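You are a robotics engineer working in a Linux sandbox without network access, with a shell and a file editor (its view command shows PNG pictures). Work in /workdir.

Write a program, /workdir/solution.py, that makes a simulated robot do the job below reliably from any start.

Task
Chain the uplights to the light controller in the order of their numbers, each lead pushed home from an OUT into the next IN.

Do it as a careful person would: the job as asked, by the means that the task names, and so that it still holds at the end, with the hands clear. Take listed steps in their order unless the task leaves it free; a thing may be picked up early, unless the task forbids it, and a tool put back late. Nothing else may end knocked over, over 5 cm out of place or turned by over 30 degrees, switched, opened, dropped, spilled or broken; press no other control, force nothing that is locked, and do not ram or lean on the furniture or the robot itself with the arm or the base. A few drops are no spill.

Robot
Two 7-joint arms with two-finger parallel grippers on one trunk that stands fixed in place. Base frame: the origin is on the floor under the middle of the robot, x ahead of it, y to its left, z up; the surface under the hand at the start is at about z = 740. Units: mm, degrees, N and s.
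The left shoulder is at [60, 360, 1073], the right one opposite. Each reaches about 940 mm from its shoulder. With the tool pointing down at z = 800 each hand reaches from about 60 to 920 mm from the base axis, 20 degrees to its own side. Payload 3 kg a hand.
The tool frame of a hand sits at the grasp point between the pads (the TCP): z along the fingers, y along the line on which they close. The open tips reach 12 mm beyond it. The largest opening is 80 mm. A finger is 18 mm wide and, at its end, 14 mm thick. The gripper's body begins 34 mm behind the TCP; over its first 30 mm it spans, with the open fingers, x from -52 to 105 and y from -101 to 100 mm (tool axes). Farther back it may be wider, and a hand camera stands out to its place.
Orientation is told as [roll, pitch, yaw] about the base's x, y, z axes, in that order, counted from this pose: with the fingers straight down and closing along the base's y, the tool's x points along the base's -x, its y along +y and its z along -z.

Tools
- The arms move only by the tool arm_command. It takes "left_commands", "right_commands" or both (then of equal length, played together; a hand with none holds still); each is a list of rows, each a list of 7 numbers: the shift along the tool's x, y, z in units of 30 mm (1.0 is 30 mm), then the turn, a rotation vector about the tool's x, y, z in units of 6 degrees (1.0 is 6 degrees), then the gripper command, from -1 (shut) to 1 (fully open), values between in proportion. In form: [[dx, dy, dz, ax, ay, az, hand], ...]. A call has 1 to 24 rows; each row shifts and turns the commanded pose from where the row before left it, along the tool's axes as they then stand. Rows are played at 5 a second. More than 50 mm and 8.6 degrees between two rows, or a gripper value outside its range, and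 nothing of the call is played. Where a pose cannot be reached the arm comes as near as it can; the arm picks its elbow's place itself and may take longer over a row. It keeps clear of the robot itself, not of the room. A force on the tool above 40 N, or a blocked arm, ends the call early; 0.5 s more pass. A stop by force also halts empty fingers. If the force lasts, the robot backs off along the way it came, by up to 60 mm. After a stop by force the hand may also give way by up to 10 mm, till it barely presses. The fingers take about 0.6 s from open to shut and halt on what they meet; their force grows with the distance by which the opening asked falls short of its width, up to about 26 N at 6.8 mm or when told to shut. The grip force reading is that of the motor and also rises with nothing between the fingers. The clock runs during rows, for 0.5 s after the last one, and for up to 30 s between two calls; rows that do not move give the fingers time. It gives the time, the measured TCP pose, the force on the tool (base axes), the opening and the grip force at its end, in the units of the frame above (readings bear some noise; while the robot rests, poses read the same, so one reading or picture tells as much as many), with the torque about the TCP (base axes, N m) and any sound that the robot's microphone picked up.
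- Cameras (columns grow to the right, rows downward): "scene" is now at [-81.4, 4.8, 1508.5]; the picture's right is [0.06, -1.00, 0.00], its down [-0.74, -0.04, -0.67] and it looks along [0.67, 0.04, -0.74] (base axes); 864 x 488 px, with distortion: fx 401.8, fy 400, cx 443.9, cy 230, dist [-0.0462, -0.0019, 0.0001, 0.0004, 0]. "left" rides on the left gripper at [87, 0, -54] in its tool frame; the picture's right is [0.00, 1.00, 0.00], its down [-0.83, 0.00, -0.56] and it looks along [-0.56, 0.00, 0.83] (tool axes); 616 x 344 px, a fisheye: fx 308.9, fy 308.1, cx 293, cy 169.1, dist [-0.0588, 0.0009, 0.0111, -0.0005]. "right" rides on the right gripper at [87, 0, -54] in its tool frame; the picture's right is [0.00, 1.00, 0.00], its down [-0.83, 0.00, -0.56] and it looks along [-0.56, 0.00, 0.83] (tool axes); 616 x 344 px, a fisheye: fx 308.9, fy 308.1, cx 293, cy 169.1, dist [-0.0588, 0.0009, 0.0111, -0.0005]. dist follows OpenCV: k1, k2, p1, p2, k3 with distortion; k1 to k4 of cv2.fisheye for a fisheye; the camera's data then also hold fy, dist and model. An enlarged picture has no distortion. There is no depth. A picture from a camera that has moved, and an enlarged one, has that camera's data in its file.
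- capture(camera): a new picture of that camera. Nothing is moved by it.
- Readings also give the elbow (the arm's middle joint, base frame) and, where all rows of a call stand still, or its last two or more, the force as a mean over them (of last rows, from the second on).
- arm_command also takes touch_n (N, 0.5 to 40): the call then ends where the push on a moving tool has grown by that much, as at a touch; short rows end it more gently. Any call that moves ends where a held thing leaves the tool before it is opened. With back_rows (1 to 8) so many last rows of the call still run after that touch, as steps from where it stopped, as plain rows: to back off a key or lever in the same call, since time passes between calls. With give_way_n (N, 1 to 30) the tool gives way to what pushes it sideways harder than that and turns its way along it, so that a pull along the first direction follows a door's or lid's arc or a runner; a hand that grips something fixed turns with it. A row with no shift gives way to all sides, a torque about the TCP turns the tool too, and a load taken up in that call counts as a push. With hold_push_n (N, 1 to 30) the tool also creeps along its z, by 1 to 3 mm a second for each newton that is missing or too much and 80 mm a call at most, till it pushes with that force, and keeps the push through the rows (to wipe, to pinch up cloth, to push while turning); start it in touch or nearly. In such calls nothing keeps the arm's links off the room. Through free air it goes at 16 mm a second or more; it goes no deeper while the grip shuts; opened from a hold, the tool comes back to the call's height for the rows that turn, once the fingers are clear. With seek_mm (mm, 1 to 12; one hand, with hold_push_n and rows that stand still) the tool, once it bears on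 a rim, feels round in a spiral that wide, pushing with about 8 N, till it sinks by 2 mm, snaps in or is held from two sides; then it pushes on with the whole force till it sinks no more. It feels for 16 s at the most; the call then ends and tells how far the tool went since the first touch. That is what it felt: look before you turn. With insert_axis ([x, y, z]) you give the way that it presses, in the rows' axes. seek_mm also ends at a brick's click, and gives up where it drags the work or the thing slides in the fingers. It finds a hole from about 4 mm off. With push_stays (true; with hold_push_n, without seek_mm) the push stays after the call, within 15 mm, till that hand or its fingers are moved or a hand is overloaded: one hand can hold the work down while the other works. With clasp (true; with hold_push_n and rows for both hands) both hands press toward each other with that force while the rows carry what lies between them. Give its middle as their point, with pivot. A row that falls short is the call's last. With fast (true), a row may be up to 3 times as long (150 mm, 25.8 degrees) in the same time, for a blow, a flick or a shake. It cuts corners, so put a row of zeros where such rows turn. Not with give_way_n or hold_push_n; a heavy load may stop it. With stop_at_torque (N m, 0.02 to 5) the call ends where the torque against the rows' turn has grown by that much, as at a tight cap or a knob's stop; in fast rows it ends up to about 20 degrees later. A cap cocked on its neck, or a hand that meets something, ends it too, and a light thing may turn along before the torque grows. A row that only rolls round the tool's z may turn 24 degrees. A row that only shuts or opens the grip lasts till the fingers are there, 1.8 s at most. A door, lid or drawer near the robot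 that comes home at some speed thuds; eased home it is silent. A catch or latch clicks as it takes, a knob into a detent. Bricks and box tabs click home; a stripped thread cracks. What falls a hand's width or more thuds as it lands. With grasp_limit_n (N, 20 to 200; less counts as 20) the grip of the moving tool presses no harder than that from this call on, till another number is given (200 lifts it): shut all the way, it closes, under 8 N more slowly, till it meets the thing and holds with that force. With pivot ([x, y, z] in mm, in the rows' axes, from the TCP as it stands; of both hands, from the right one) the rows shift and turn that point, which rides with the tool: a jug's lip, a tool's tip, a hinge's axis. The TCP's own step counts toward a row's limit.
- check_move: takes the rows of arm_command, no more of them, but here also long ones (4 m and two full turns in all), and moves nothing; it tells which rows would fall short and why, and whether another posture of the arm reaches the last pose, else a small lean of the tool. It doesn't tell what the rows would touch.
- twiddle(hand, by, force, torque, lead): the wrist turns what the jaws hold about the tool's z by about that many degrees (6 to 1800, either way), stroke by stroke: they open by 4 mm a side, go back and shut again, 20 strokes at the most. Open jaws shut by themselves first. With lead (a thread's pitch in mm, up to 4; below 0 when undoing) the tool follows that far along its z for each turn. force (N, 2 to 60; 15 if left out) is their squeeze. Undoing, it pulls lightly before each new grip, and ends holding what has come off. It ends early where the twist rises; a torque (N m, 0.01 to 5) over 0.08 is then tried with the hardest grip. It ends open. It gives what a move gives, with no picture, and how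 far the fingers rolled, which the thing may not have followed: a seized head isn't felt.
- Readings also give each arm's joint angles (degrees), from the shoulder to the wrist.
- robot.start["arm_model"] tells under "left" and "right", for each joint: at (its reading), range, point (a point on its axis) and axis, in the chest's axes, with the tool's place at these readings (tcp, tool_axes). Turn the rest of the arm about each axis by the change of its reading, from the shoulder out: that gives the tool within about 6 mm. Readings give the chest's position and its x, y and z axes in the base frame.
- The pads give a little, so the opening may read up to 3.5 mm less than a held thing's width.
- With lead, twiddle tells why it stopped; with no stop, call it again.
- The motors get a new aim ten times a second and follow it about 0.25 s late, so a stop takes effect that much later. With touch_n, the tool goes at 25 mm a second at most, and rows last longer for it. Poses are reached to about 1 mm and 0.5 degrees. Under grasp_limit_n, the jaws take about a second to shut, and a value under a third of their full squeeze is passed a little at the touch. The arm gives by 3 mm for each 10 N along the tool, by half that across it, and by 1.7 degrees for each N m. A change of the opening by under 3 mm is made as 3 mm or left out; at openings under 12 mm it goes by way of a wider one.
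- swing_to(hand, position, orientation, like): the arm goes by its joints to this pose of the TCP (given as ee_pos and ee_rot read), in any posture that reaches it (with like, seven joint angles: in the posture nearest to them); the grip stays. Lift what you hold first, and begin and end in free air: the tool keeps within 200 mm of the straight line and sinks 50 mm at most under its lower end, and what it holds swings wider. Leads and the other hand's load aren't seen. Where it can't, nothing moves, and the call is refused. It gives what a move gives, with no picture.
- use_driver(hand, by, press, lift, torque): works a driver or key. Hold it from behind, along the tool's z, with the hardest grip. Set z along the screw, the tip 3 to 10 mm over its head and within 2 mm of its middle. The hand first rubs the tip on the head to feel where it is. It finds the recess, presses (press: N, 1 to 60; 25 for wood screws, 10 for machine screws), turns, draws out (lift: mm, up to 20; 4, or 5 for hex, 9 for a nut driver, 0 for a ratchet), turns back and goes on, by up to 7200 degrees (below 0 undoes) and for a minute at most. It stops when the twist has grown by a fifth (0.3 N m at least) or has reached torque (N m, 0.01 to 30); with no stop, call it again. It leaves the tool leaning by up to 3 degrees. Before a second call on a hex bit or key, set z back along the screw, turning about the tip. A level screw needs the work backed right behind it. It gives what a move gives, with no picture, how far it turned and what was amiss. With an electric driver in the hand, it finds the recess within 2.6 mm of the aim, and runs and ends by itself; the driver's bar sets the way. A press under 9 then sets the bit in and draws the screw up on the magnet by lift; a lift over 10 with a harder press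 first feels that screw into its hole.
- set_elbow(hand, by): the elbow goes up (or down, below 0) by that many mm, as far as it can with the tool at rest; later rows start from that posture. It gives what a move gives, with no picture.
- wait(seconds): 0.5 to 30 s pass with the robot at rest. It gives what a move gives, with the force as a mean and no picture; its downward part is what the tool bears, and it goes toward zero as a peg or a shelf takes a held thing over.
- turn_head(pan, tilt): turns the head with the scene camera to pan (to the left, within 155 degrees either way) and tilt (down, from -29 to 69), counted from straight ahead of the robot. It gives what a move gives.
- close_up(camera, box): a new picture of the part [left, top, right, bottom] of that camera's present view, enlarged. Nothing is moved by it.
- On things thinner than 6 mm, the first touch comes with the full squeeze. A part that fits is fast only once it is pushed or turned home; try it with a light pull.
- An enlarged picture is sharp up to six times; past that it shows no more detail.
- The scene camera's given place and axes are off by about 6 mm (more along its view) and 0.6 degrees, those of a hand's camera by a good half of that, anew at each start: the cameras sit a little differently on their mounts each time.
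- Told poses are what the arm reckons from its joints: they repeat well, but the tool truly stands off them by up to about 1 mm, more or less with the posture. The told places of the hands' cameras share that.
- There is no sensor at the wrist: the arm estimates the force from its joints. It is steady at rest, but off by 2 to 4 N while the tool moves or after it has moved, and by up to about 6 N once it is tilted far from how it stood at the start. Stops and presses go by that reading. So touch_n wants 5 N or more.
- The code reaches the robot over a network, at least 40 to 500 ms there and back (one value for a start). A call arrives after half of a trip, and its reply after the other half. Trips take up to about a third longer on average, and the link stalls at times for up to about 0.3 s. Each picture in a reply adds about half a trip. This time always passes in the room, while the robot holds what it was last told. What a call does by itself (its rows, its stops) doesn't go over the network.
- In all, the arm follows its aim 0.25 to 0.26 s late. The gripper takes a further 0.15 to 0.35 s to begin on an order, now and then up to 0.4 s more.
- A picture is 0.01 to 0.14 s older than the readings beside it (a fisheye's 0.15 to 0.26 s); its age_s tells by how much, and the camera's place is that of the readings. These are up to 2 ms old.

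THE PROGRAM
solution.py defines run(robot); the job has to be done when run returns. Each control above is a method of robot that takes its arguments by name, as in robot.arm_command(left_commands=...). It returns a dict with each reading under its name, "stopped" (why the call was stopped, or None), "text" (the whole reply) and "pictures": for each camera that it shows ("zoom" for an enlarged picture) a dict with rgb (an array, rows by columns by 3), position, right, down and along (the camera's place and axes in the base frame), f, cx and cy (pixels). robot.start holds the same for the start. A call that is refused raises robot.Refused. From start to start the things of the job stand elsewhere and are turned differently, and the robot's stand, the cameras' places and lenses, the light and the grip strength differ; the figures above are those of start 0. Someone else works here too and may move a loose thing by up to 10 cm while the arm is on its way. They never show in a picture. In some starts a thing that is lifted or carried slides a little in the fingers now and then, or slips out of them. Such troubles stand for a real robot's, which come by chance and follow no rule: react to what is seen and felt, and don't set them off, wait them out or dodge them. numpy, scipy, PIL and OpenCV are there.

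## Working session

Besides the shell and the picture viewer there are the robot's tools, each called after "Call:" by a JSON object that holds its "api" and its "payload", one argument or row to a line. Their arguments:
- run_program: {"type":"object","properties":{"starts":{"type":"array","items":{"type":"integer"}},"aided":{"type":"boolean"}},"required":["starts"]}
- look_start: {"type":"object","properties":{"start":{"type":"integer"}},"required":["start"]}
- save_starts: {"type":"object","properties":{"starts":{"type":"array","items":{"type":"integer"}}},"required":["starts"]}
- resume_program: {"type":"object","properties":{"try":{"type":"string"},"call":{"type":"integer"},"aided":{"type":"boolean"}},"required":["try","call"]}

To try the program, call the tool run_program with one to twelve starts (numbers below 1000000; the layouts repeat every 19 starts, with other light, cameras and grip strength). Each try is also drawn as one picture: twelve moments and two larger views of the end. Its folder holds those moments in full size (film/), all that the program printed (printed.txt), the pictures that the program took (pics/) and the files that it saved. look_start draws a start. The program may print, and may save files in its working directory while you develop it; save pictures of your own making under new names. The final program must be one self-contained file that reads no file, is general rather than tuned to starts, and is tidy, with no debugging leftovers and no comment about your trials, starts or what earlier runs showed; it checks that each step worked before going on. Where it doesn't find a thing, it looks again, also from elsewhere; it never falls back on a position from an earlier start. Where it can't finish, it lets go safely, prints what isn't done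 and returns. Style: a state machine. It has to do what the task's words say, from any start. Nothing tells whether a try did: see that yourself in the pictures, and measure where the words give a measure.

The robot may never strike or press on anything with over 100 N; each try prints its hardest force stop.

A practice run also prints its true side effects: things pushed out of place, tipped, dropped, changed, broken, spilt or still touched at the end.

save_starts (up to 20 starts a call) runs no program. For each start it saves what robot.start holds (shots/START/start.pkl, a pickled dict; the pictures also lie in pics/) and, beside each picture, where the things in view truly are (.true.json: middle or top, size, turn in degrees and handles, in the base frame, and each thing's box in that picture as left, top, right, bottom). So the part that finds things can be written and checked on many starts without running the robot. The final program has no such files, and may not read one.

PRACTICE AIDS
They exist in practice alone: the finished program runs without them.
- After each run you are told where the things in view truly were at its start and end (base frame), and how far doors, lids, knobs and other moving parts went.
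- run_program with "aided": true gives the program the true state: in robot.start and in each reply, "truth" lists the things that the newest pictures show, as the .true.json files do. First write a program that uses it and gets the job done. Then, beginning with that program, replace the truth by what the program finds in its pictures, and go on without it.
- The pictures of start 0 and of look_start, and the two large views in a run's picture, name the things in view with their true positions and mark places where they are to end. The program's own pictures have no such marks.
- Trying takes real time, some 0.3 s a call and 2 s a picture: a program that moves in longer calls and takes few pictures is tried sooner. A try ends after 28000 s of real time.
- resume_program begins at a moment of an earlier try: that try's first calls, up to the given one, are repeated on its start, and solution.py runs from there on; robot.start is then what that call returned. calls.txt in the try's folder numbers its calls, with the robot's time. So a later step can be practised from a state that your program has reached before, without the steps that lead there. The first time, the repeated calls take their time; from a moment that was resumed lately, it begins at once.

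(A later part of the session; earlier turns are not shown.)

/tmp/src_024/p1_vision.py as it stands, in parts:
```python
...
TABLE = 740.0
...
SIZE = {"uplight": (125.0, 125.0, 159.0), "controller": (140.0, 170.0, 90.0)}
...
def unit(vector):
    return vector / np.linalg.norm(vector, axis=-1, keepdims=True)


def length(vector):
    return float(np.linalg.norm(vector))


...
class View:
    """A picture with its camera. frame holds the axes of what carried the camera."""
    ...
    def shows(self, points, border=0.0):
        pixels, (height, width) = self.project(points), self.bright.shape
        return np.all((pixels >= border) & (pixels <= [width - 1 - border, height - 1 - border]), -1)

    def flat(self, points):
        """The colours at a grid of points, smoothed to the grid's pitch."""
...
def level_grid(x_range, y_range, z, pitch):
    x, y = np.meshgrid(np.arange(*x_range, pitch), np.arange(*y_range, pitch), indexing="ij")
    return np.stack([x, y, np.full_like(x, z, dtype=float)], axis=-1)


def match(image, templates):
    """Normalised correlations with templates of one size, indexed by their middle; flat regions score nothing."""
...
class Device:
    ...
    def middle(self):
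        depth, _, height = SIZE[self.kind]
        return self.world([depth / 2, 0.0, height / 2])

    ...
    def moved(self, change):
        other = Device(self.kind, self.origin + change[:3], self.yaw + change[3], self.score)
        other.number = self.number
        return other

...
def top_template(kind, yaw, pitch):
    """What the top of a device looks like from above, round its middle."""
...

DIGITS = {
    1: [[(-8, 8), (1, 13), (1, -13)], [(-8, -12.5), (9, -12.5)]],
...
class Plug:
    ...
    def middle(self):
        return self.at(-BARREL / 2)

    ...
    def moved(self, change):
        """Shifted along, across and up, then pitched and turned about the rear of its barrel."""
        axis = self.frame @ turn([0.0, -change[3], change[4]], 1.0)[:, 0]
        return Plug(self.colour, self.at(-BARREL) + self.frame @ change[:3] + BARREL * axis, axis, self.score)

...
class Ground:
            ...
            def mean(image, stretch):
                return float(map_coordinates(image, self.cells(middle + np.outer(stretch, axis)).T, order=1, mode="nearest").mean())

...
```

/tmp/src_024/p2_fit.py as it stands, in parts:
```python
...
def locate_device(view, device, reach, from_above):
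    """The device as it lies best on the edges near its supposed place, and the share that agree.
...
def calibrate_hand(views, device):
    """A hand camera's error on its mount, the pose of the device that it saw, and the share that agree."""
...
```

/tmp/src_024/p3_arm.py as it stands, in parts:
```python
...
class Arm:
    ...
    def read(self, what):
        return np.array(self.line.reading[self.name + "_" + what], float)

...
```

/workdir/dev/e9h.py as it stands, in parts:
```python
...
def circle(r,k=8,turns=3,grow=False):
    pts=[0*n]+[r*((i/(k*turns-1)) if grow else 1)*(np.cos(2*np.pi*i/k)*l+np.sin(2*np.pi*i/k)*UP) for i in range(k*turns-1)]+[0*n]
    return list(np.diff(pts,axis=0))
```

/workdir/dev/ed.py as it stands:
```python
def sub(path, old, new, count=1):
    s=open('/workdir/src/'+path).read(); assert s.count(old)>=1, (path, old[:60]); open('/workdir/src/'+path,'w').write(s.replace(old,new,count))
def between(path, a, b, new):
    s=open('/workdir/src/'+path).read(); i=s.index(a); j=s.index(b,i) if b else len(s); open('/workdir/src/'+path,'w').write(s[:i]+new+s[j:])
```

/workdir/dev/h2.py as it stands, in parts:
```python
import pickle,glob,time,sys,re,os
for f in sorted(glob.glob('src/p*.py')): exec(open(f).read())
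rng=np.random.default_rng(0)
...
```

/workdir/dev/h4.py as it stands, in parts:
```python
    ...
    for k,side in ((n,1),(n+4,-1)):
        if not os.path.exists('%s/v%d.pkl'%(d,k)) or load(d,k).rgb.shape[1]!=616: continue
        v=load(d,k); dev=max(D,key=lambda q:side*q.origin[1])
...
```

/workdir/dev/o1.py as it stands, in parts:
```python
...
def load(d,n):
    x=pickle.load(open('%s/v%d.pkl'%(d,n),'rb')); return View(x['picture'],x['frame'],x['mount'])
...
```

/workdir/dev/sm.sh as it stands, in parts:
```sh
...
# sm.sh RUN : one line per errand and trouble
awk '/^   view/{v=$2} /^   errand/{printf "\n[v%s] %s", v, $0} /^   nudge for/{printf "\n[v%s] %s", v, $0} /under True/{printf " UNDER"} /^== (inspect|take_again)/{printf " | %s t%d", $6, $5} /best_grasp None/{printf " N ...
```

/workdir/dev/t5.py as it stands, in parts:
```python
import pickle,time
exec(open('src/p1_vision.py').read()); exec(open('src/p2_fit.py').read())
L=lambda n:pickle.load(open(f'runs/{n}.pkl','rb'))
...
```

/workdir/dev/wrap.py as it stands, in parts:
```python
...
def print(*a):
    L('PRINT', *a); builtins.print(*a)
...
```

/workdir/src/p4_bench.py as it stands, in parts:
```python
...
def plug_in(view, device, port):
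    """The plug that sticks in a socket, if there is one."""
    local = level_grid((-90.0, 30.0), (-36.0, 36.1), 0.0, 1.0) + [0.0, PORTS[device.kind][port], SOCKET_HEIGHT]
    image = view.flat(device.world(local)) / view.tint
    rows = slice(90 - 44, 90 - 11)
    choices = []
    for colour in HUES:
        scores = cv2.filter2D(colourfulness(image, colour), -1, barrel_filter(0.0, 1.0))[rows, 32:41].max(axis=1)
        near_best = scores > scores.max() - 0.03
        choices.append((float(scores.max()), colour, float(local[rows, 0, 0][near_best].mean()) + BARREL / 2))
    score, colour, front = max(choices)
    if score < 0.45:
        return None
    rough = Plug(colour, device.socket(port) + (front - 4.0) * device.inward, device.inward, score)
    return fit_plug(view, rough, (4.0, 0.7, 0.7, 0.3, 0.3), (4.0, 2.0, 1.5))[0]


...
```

View /workdir/v/a.png

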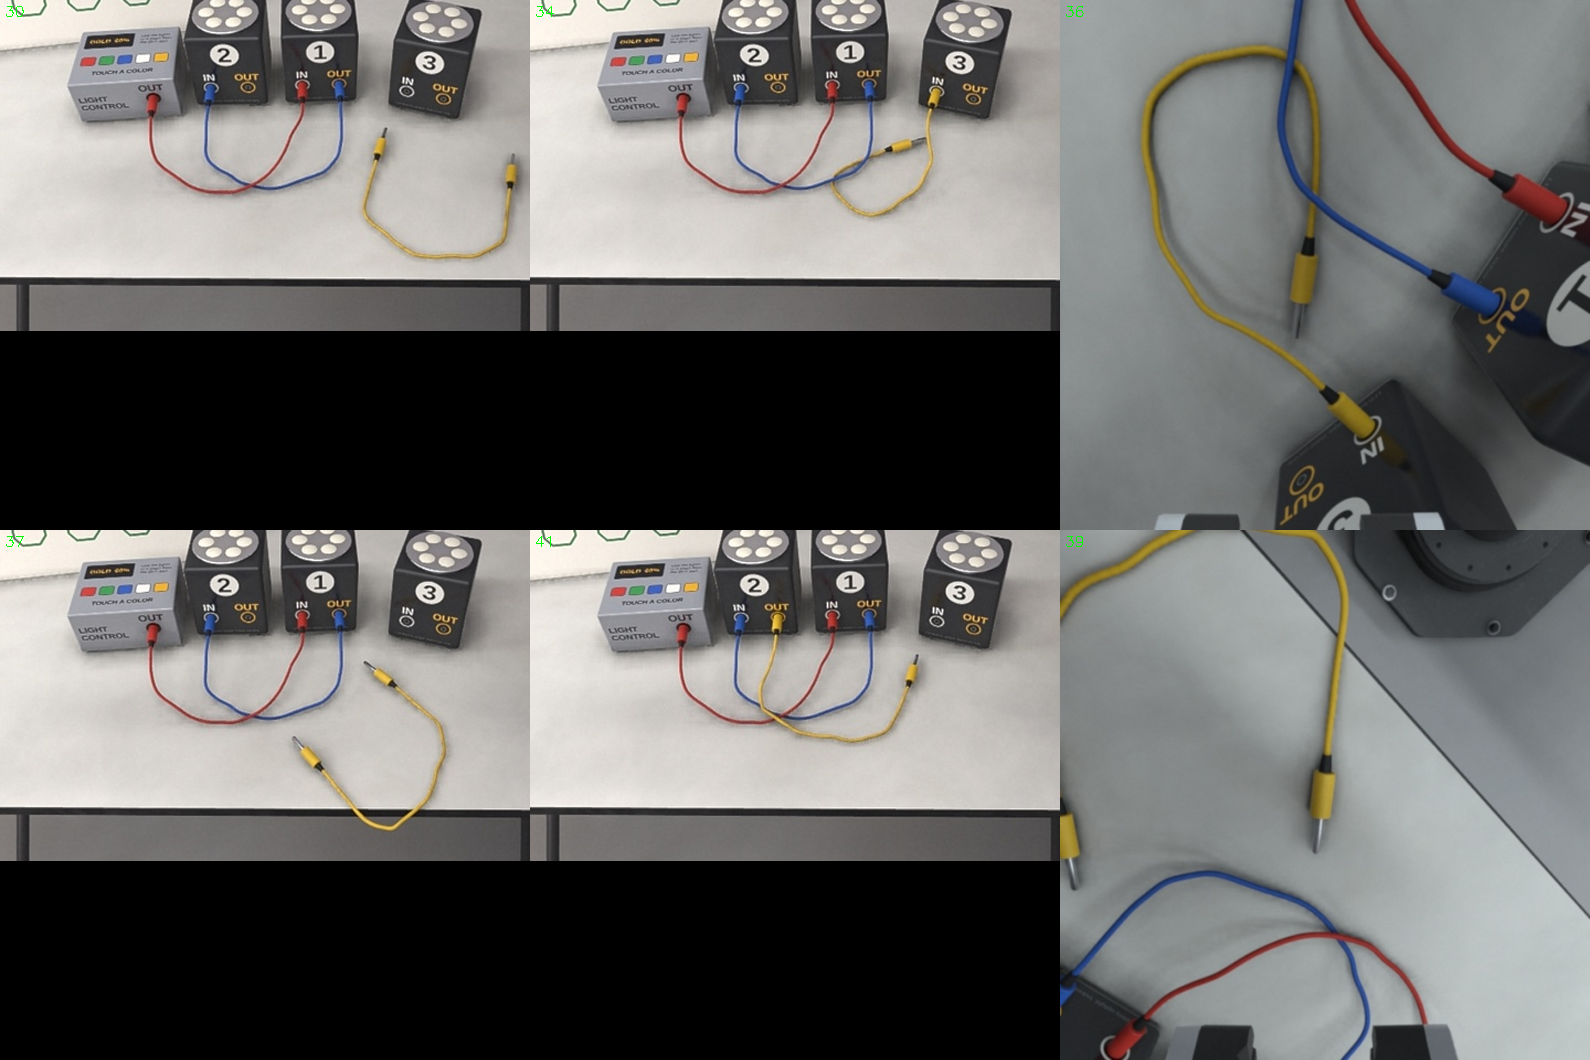

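```bash
cd /workdir && cat > dev/s1.py <<'EOF'
import re,glob,sys,numpy as np
gaps=[]
for d in sorted(glob.glob('runs/%s_start*'%sys.argv[1])):
    L=open(d+'/log.txt').read().split('\n'); loose={}; dev={}; prev={}
    for i,l in enumerate(L):
        if l.startswith('   devices'):
            loose={}; dev={int(n):(float(x),float(y),float(w)) for n,x,y,w in re.findall(r'(\d):\[(-?\d+), (-?\d+)\] (-?[\d.]+)',l)}
        if l.startswith('   edge'): gaps+=[(int(n)>0,float(g),d[5:]) for n,g in re.findall(r"\(\((\d), '\w+'\), '\w+', [\d.]+, (-?[\d.]+)\)",l)]
        m=re.match(r'   loose (\w+) \[ *(-?[\d.]+) +(-?[\d.]+).*?\] (-?[\d.]+)',l)
        if m: loose.setdefault(m[1],[]).append(tuple(map(float,m.groups()[1:])))
        m=re.match(r"   errand (\w+) \[ *(-?[\d.]+) +(-?[\d.]+)\] (-?[\d.]+) \((\d), '(\w+)'\) (aside)?",l)
        if m:
            c=m[1]; p=(float(m[2]),float(m[3])); n=int(m[5]); G=[x for x in L[i:i+14] if 'best_grasp' in x]
            if len(loose[c])==2 and not m[7]:
                q=max(loose[c],key=lambda q:np.hypot(q[0]-p[0],q[1]-p[1])); x,y,w=dev[n]; off=-44.8 if n==0 else 31 if m[6]=='IN' else -31
                s=np.array([x-off*np.sin(np.radians(w)),y+off*np.cos(np.radians(w))]); sd=np.sign(q[1]-p[1])
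                prev[c]='%-12s %s>%d%s partner back %4d beside %4d (was %d) yaw %4d'%(d[5:],c[0],n,m[6][0],s[0]-q[0],sd*(q[1]-s[1]),abs(q[1]-p[1]),q[2]),q
            elif len(loose[c])==1 and c in prev:
                t,q=prev.pop(c); g=G[-1].split(']')[1].split() if G else '?'
                if c!='blue' or len(G)>1: print(t,'-> moved %4d %4d yaw %4d'%(p[0]-q[0],p[1]-q[1],float(m[4])),'NG tilt %s thick %s cost %s'%(g[1],g[2],g[4]) if len(G)>1 else '')
for k in (False,True):
    g=np.array([x[1] for x in gaps if x[0]==k and x[1]<5]); print('gap',k,len(g),g.mean().round(2),g.std().round(2),g.min(),g.max())
print(sorted(set(x for x in gaps if x[1]>2.3)))
EOF
python3 dev/s1.py '02[234]' | sort -k2,2 -k7,7n
```

```text
023_start20  r>0O partner back   46 beside   11 (was 195) yaw  -22 -> moved  -10    6 yaw   60 NG tilt 0.00 thick 5.00 cost 7.50
022_start34  r>0O partner back   74 beside   18 (was 194) yaw   22 -> moved   -3   -1 yaw   52 NG tilt 0.00 thick 14.60 cost 0.00
022_start25  r>0O partner back  204 beside   42 (was 208) yaw   -7 -> moved   -2  -54 yaw  -15 
023_start27  r>0O partner back  113 beside   55 (was 176) yaw   22 -> moved    6  -12 yaw   45 NG tilt 0.00 thick 14.60 cost 0.00
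023_start26  r>0O partner back  161 beside   75 (was 203) yaw    7 -> moved    8  -28 yaw    7 
023_start26  y>2O partner back  -55 beside -277 (was 196) yaw  -22 -> moved    9   74 yaw    0 NG tilt 28.00 thick 5.00 cost 5.40
022_start25  y>2O partner back   35 beside  288 (was 204) yaw   15 -> moved   -3   -4 yaw  -30 
023_start20  y>3I partner back  208 beside   16 (was 93) yaw  -15 -> moved    0  108 yaw   30 Traceback (most recent call last):
  File "/workdir/dev/s1.py", line 14, in <module>
    if len(loose[c])==2 and not m[7]:
           ~~~~~^^^
KeyError: 'yellow'
```

```bash
cd /workdir && sed -i "s/if len(loose\[c\])==2 and not m\[7\]:/if c not in loose: print('??',d,i,L[i-8:i]); continue\n            if len(loose[c])==2 and not m[7]:/" dev/s1.py && python3 dev/s1.py '02[234]' | sort -k2,2 -k7,7n | cut -c1-900
```

```text
024_start23  b>2I partner back  142 beside  315 (was 210) yaw   -7 -> moved  -39  -73 yaw  -82 NG tilt 0.00 thick 14.60 cost 0.50
024_start23  r>0O partner back   72 beside    8 (was 198) yaw   15 -> moved   -3   -3 yaw   52 
023_start20  r>0O partner back   46 beside   11 (was 195) yaw  -22 -> moved  -10    6 yaw   60 NG tilt 0.00 thick 5.00 cost 7.50
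024_start31  r>0O partner back  105 beside   17 (was 202) yaw   15 -> moved   -5   -5 yaw   67 NG tilt 28.00 thick 6.40 cost 3.00
022_start34  r>0O partner back   74 beside   18 (was 194) yaw   22 -> moved   -3   -1 yaw   52 NG tilt 0.00 thick 14.60 cost 0.00
023_start53  r>0O partner back   76 beside   19 (was 196) yaw   22 -> moved   -3    0 yaw   52 NG tilt 0.00 thick 14.60 cost 0.00
024_start37  r>0O partner back   75 beside   27 (was 194) yaw   22 -> moved   -3    0 yaw   45 
024_start32  r>0O partner back  147 beside   39 (was 204) yaw   15 -> moved   17  -34 yaw   22 NG tilt 28.00 thick 5.00 cost 3.60
024_start36  r>0O partner back   87 beside   39 (was 204) yaw   15 -> moved   -3   -3 yaw   52 NG tilt 0.00 thick 5.00 cost 7.50
022_start25  r>0O partner back  204 beside   42 (was 208) yaw   -7 -> moved   -2  -54 yaw  -15 
024_start28  r>0O partner back   96 beside   51 (was 206) yaw  -15 -> moved   -4    3 yaw   45 NG tilt 28.00 thick 14.60 cost 0.50
023_start27  r>0O partner back  113 beside   55 (was 176) yaw   22 -> moved    6  -12 yaw   45 NG tilt 0.00 thick 14.60 cost 0.00
023_start26  r>0O partner back  161 beside   75 (was 203) yaw    7 -> moved    8  -28 yaw    7 
024_start29  r>0O partner back  209 beside   83 (was 188) yaw  -22 -> moved   -6  -29 yaw  -30 
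024_start22  r>0O partner back  108 beside  136 (was 210) yaw    0 -> moved    0   -1 yaw   15 
024_start30  r>0O partner back   92 beside  197 (was 248) yaw    0 -> moved    0   -4 yaw   -7 
024_start35  r>1I partner back  147 beside -253 (was 204) yaw  -15 -> moved   29  -32 yaw   45 
024_start33  r>1I partner back   94 beside -237 (was 202) yaw  -15 -> moved   19  -35 yaw   22 NG tilt 0.00 thick 14.60 cost 0.00
024_start23  y>2O partner back   58 beside -388 (was 64) yaw  -45 -> moved   39  119 yaw  -22 
023_start26  y>2O partner back  -55 beside -277 (was 196) yaw  -22 -> moved    9   74 yaw    0 NG tilt 28.00 thick 5.00 cost 5.40
024_start30  y>2O partner back   44 beside -275 (was 197) yaw   22 -> moved   27   29 yaw  -30 NG tilt 28.00 thick 5.00 cost 4.50
024_start33  y>2O partner back   82 beside  212 (was 112) yaw   45 -> moved   12  -15 yaw  -15 
024_start32  y>2O partner back  202 beside  278 (was 87) yaw   22 -> moved    7  -18 yaw  -52 
022_start25  y>2O partner back   35 beside  288 (was 204) yaw   15 -> moved   -3   -4 yaw  -30 
023_start53  y>2O partner back   66 beside  288 (was 66) yaw   30 -> moved  -31   13 yaw  135 
024_start28  y>3I partner back   50 beside   13 (was 203) yaw  -15 -> moved   -9    2 yaw  -60 
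023_start20  y>3I partner back  208 beside   16 (was 93) yaw  -15 -> moved    0  108 yaw   30 
024_start35  y>3I partner back  145 beside   30 (was 192) yaw   22 -> moved   22   47 yaw  -22 
024_start33  y>3I partner back   70 beside   42 (was 202) yaw  -15 -> moved   -7    3 yaw  -67 NG tilt 0.00 thick 5.00 cost 7.50
024_start22  y>3I partner back  118 beside   48 (was 200) yaw   15 -> moved   37   40 yaw  -45 NG tilt 28.00 thick 5.00 cost 6.00
024_start29  y>3I partner back  182 beside   48 (was 170) yaw   37 -> moved    6   52 yaw   15 
024_start31  y>3I partner back  113 beside   50 (was 202) yaw  -15 -> moved   -2   -3 yaw  -45 
024_start37  y>3I partner back  170 beside   67 (was 196) yaw   22 -> moved   24   63 yaw  -15 NG tilt 28.00 thick 5.00 cost 3.30
023_start27  y>3I partner back  171 beside   68 (was 202) yaw   22 -> moved  -26   29 yaw    0 
024_start36  y>3I partner back   90 beside   74 (was 208) yaw    0 -> moved   -4   -3 yaw  -45 
[(True, 2.5, '024_start31'), (True, 2.7, '024_start23'), (True, 2.8, '024_start32'), (True, 2.9, '023_start53'), (True, 2.9, '024_start23'), (True, 3.1, '023_start53'), (True, 6.7, '023_start53'), (True, 7.6, '023_start53'), (True, 12.7, '024_start33')]
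gap False 103 0.24 0.82 -1.0 2.3
gap True 322 0.94 0.62 -0.6 3.1
?? runs/023_start27 279 ["   edge [464.5  88.7 740.0] wall -524.66 plugged [((0, 'OUT'), 'red', 0.74, -0.6), ((1, 'IN'), 'red', 0.85, 1.1), ((1, 'OUT'), 'blue', 0.9, 0.2), ((2, 'IN'), 'blue', 0.88, 0.6), ((3, 'IN'), 'yellow', 0.8, 0.8)]", '== plan #206 t 440.30', '== search #206 t 440.30', '   posture L 30.00 4 cpu 0.52', '   swing left [ 646.1  275.9 1010.0] J [8, 16, -1, 104, 2, 70, 6] off [0, 47, 82, 42] dt 9.30', '   view 36', '   swing left [ 380.0  340.0 1200.0] J [1, -44, 2, 139, 1, 85, 2] off [0] dt 3.50', '== plan #210 t 454.40']
```

```bash
cd /workdir && cat > dev/ng.py <<'EOF'
import re,glob,sys,cv2,numpy as np,pickle
for f in sorted(glob.glob('src/p*.py')): exec(open(f).read())
ims=[]
for d in sorted(glob.glob('runs/%s_start*'%sys.argv[1])):
    L=open(d+'/log.txt').read().split('\n'); v=None
    for i,l in enumerate(L):
        if l.startswith('   view'): v=int(l.split()[1])
        if 'best_grasp None' in l and 'best_grasp' in L[i+1]:
            x=pickle.load(open('%s/v%d.pkl'%(d,v),'rb')); V=View(x['picture'],x['frame'],x['mount'])
            g=np.array(L[i+1].split('[')[1].split(']')[0].split(),float) if 'None' not in L[i+1] else None
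            fp=next(k for k in L[i::-1] if 'fit_plug' in k); p=np.array(fp.split('[')[1].split(']')[0].split(),float)
            S=130; grid=level_grid((p[0]-S-50,p[0]+S-50),(p[1]-S,p[1]+S),745.,1.0)[::-1,::-1]
            a=np.uint8(np.clip(V.flat(grid)*V.shows(grid)[...,None],0,255))[:,:,::-1].copy()
            if g is not None: cv2.circle(a,(int(p[1]+S-g[1]),int(p[0]+S-50-g[0])),6,(0,255,0),2)
            cv2.putText(a,'%s v%d'%(d[5:].replace('_start',' '),v),(3,14),0,.45,(0,255,0),1)
            cv2.putText(a,' '.join('%s/%s'%t for t in re.findall(r'\(\w+, (-?\d+), (-?\d+)\)',l)),(3,254),0,.4,(255,0,255),1)
            ims.append(cv2.resize(a,(260,260)))
C=6; ims+=[ims[0]*0]*(-len(ims)%C); cv2.imwrite('v/a.png',np.vstack([np.hstack(ims[i:i+C]) for i in range(0,len(ims),C)]))
EOF
python3 dev/ng.py '02[34]'
```

```text
(no output)
```

View /workdir/v/a.png

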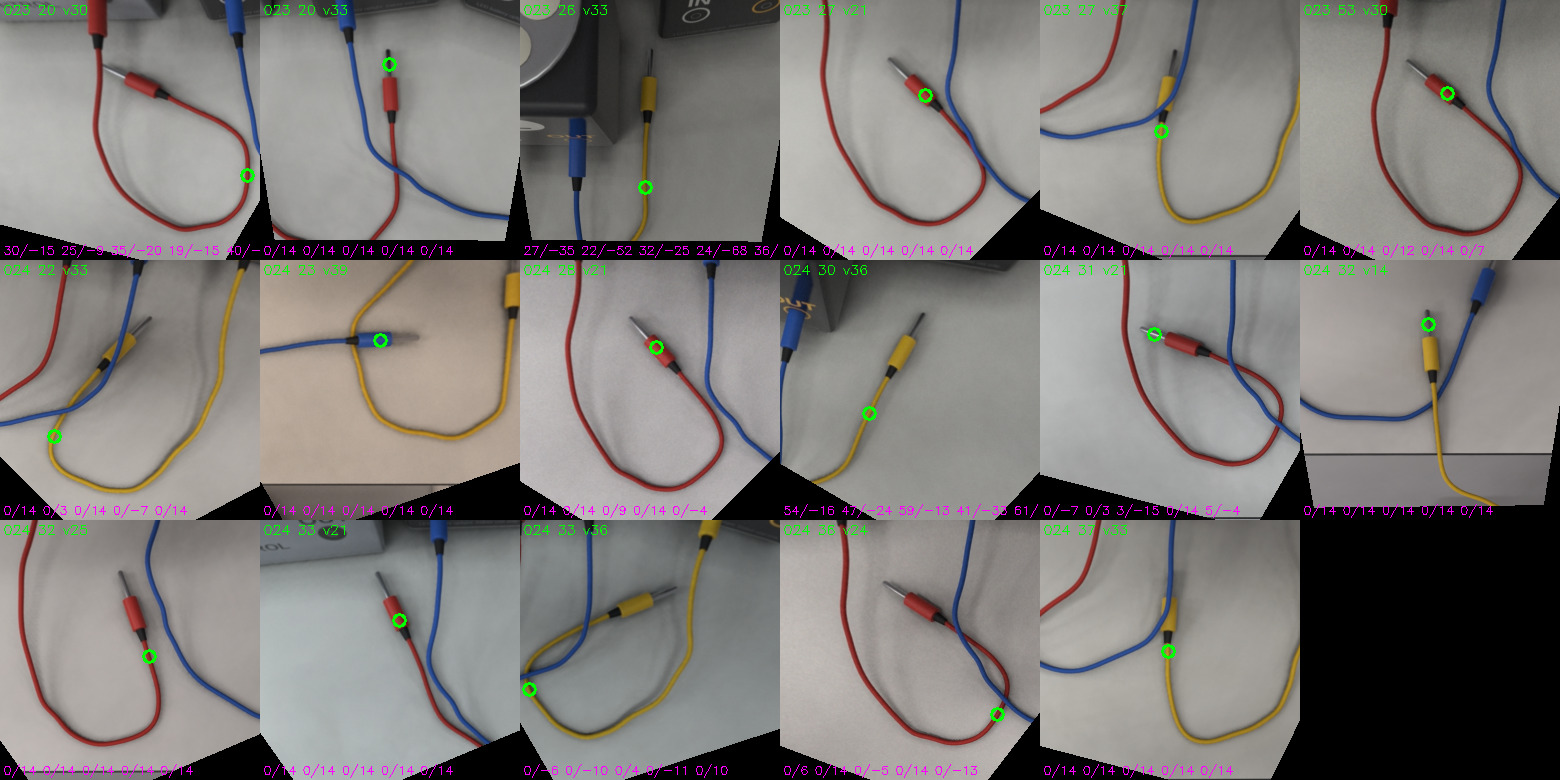

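```bash
cd /workdir && cat > /tmp/e5.py <<'EOF'
exec(open('dev/ed.py').read())
sub('p1_vision.py', '''DIGITS = {''', '''def find_again(view, uplight, reach):
    """An uplight where its top shows best within reach of its supposed place, with a score for that."""
    grid = level_grid(*[(at - reach - 60.0, at + reach + 60.0) for at in uplight.middle[:2]], TABLE + SIZE["uplight"][2], 2.5)
    offsets = (grid - uplight.middle) * [1.0, 1.0, 0.0]
    scores = match(view.flat(grid).mean(axis=2), [top_template("uplight", uplight.yaw, 2.5)])[0]
    scores[(np.linalg.norm(offsets, axis=-1) > reach) | ~view.shows(grid, 5.0)] = -1.0
    at = np.unravel_index(scores.argmax(), scores.shape)
    return uplight.moved([*offsets[at], 0.0]), float(scores[at])


DIGITS = {''')
EOF
python3 /tmp/e5.py; cat > dev/h5.py <<'EOF'
import sys,re,os; sys.path.insert(0,'dev')
exec(open('dev/o1.py').read().split("if __name__")[0])
rng=np.random.default_rng(1); res=[]
for d in sorted(glob.glob('runs/02[34]_start*'))[int(sys.argv[1])::2]:
    L=open(d+'/log.txt').read().split('\n')
    i=next(k for k,l in enumerate(L) if l.startswith('== calibrate'))
    dv=[l for l in L[:i] if l.startswith('   devices')][-1]
    D=[Device('uplight',[float(x),float(y),740],float(w)) for x,y,w in re.findall(r'\d:\[(-?\d+), (-?\d+)\] (-?[\d.]+)',dv)[1:]]
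    n=int(next(l for l in L[i:] if l.startswith('   view')).split()[1])
    M=[np.array(eval(l.split('calibrate_hand')[1].split(']')[0]+']')) for l in L if 'calibrate_hand' in l]
    if not M:
        v=load(d,n); f,s=find_again(v,max(D,key=lambda q:q.origin[1]),75.0); print(d,f.origin,s,[x if np.isscalar(x) else (x.origin,x.yaw) for x in locate_device(v,f,6.,True)]); continue
    for k,side,m in ((n,1,M[0]),(n+4,-1,M[1])):
        dev=max(D,key=lambda q:side*q.origin[1]); out='%s %2d'%(d[5:],side)
        for rep in range(2):
            e=np.append(unit(rng.normal(size=3))*(9,13)[rep],rng.normal(size=3)*0.4); V=[]
            for q in range(4):
                x=pickle.load(open('%s/v%d.pkl'%(d,k+q),'rb')); v=View(x['picture'],x['frame'],m-e); p=dict(x['picture'])
                p['position']=v.eye; p['right'],p['down'],p['along']=v.axes; V.append(View(p,x['frame'],np.zeros(6)))
            f,s=find_again(V[0],dev,75.0)
            mm,dd,sh=calibrate_hand(V,locate_device(V[0],f,6.0,True)[0]) if len(sys.argv)<3 else calibrate_hand(V,f)
            out+=' | top %.2f share %.2f err %.1f %.2f'%(s,sh,length((mm-e)[:3]),length((mm-e)[3:])); res.append((rep,length((mm-e)[:3])<3.5 and sh>.85,sh))
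        if not all(r[1] for r in res[-2:]): print(out,flush=True)
res=np.array(res); print([res[res[:,0]==k,1].mean().round(2) for k in (0,1)],len(res))
EOF
(python3 dev/h5.py 0 > /tmp/a0 & python3 dev/h5.py 1 > /tmp/a1; wait; cat /tmp/a0 /tmp/a1)
```

```text
023_start20  1 | top 0.75 share 0.53 err 12.4 0.28 | top 0.76 share 0.98 err 1.1 0.20
023_start20 -1 | top 0.70 share 0.56 err 7.4 0.28 | top 0.80 share 0.58 err 5.4 0.48
023_start27  1 | top 0.78 share 0.98 err 0.6 0.03 | top 0.80 share 0.54 err 12.4 0.33
023_start27 -1 | top 0.56 share 0.78 err 1.5 0.06 | top 0.56 share 0.55 err 12.2 0.31
024_start22  1 | top 0.77 share 0.58 err 8.7 0.22 | top 0.77 share 0.57 err 12.0 0.17
runs/024_start24 [696.5  41.  740. ] 0.6847364902496338 [(array([707.5002856 ,  38.7121331 , 739.32456647]), np.float64(2.0207108037839303)), 0.5615384615384615]
024_start29 -1 | top 0.77 share 0.97 err 0.7 0.10 | top 0.82 share 0.57 err 10.3 0.33
024_start31  1 | top 0.66 share 0.55 err 6.8 0.31 | top 0.81 share 0.96 err 0.3 0.02
024_start31 -1 | top 0.76 share 0.96 err 1.2 0.06 | top 0.56 share 0.37 err 9.4 0.71
024_start33  1 | top 0.81 share 0.97 err 1.7 0.10 | top 0.72 share 0.54 err 15.8 0.24
024_start33 -1 | top 0.57 share 0.67 err 6.4 0.43 | top 0.50 share 0.53 err 10.1 0.27
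[np.float64(0.57), np.float64(0.43)] 28
023_start26  1 | top 0.75 share 0.54 err 14.2 0.25 | top 0.76 share 0.94 err 0.8 0.13
023_start26 -1 | top 0.64 share 0.52 err 6.3 0.40 | top 0.72 share 0.53 err 6.0 0.39
023_start53  1 | top 0.80 share 0.96 err 0.5 0.03 | top 0.80 share 0.54 err 11.4 0.36
023_start53 -1 | top 0.53 share 0.91 err 1.0 0.09 | top 0.52 share 0.51 err 12.3 0.17
024_start23  1 | top 0.83 share 0.53 err 12.4 0.35 | top 0.82 share 0.57 err 10.1 0.23
024_start28  1 | top 0.83 share 0.95 err 0.5 0.21 | top 0.83 share 0.79 err 3.0 0.42
024_start28 -1 | top 0.76 share 0.95 err 1.5 0.08 | top 0.82 share 0.54 err 11.9 0.32
024_start30  1 | top 0.64 share 0.54 err 15.4 0.22 | top 0.82 share 0.96 err 1.0 0.04
024_start30 -1 | top 0.68 share 0.97 err 1.2 0.02 | top 0.48 share 0.55 err 8.3 0.38
024_start32  1 | top 0.81 share 0.98 err 1.2 0.03 | top 0.73 share 0.53 err 15.2 0.23
024_start32 -1 | top 0.75 share 0.68 err 5.8 0.35 | top 0.66 share 0.53 err 9.8 0.46
024_start37  1 | top 0.66 share 0.97 err 1.0 0.04 | top 0.63 share 0.54 err 9.0 0.35
024_start37 -1 | top 0.53 share 0.95 err 0.7 0.05 | top 0.46 share 0.04 err 15.3 0.92
[np.float64(0.69), np.float64(0.31)] 32
```

```bash
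cd /workdir && ls && ls dev src && wc -l src/* && cat dev/build.sh dev/ed.py dev/sum.sh dev/sm.sh dev/lg.sh
```

```text
__pycache__
dev
log.txt
pics
runs
shots
solution.py
src
start0
v
dev:
base.py
build.sh
e1.py
e10.py
e2.py
e3.py
e4.py
e5.py
e6.py
e7.py
e8.py
e9.py
e9h.py
ed.py
h1.py
h2.py
h3.py
h4.py
h5.py
held.pkl
k1.py
k2.py
k3.py
k4.py
lay.py
layouts.pkl
lg.sh
m1.py
m2.py
m3.py
m4.py
mont.py
mv.py
ng.py
o1.py
o2.py
o3.py
o4.py
o5.py
o6.py
o7.py
o7m.py
s1.py
sm.sh
sum.sh
t1.py
t2.py
t3.py
t4.py
t5.py
t6.py
t7.py
t8.py
t9.py
w1.py
w2.py
w3.py
w4.py
wrap.py
x.py

src:
p1_vision.py
p2_fit.py
p3_arm.py
p4_bench.py
p5_grasp.py
p6_plan.py
p7_job.py
  393 src/p1_vision.py
  193 src/p2_fit.py
  403 src/p3_arm.py
  138 src/p4_bench.py
  132 src/p5_grasp.py
  295 src/p6_plan.py
  287 src/p7_job.py
 1841 total
#!/bin/sh
cd /workdir; if [ "$1" = final ]; then cat src/p*.py > solution.py; else cat src/p*.py dev/wrap.py $1 > solution.py; fi; python3 -m py_compile solution.py && wc -l solution.py
def sub(path, old, new, count=1):
    s=open('/workdir/src/'+path).read(); assert s.count(old)>=1, (path, old[:60]); open('/workdir/src/'+path,'w').write(s.replace(old,new,count))
def between(path, a, b, new):
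    s=open('/workdir/src/'+path).read(); i=s.index(a); j=s.index(b,i) if b else len(s); open('/workdir/src/'+path,'w').write(s[:i]+new+s[j:])
#!/bin/sh
# sum.sh RUNNO : one line per start
for d in /workdir/runs/$1_start*; do r=$(basename $d); /workdir/dev/sm.sh $r 99 | sed -E 's/\[v([0-9]+)\] nudge for \(([0-9]), .([IO])[A-Z]*.\) ([0-9N]).*cpu [0-9.]*/NUDGE\1:\2\3,\4/; s/\[v([0-9]+)\] (.)[a-z]* \[[^]]*\] [-0-9.]* \(([0-9]), .([IO])[A-Z]*.\)( aside)? \[\[.*\]\]/\1\2>\3\4\5/; s/\| (l|r)[a-z]* t[0-9]*/\1/g; s/ snap/*/; s/NOGRASP/NG/; s/ UNDER//; s/Setback in/!/' | tr '\n' ';' | sed "s/^/${r#*start}: /; s/; */; /g"; echo; done
#!/bin/sh
# sm.sh RUN : one line per errand and trouble
awk '/^   view/{v=$2} /^   errand/{printf "\n[v%s] %s", v, $0} /^   nudge for/{printf "\n[v%s] %s", v, $0} /under True/{printf " UNDER"} /^== (inspect|take_again)/{printf " | %s t%d", $6, $5} /best_grasp None/{printf " NOGRASP"} /shifting True/{printf " SHIFT"} /lifting 4/{printf " SHED"} /snap/{printf " snap"} /pop|thud/{printf " SOUND(%s)", $NF} /limit at 40/{printf " F40"} /^PRINT/{printf "\n   %s", substr($0,7,110)} /refused/{printf " REFUSED"} /^real|Error/{printf "\n%s", $0} END{print ""}' /workdir/runs/$1/log.txt | sed 's/  */ /g; s/errand //' | head -${2:-40}
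#!/bin/sh
# lg.sh DIR from to : compact log
grep -v '^   view\|^   loose\|^   edge.*plugged \[\]' /workdir/runs/$1/log.txt | sed 's/tilt 90//g; s/| prior.*//; s/ cpu .*//; s/ score [0-9.]*//; s/the force on the tool changed by as much as was asked.*/touch/; s/  */ /g' | cut -c1-190 | sed -n "${2:-1},${3:-9999}p"
```

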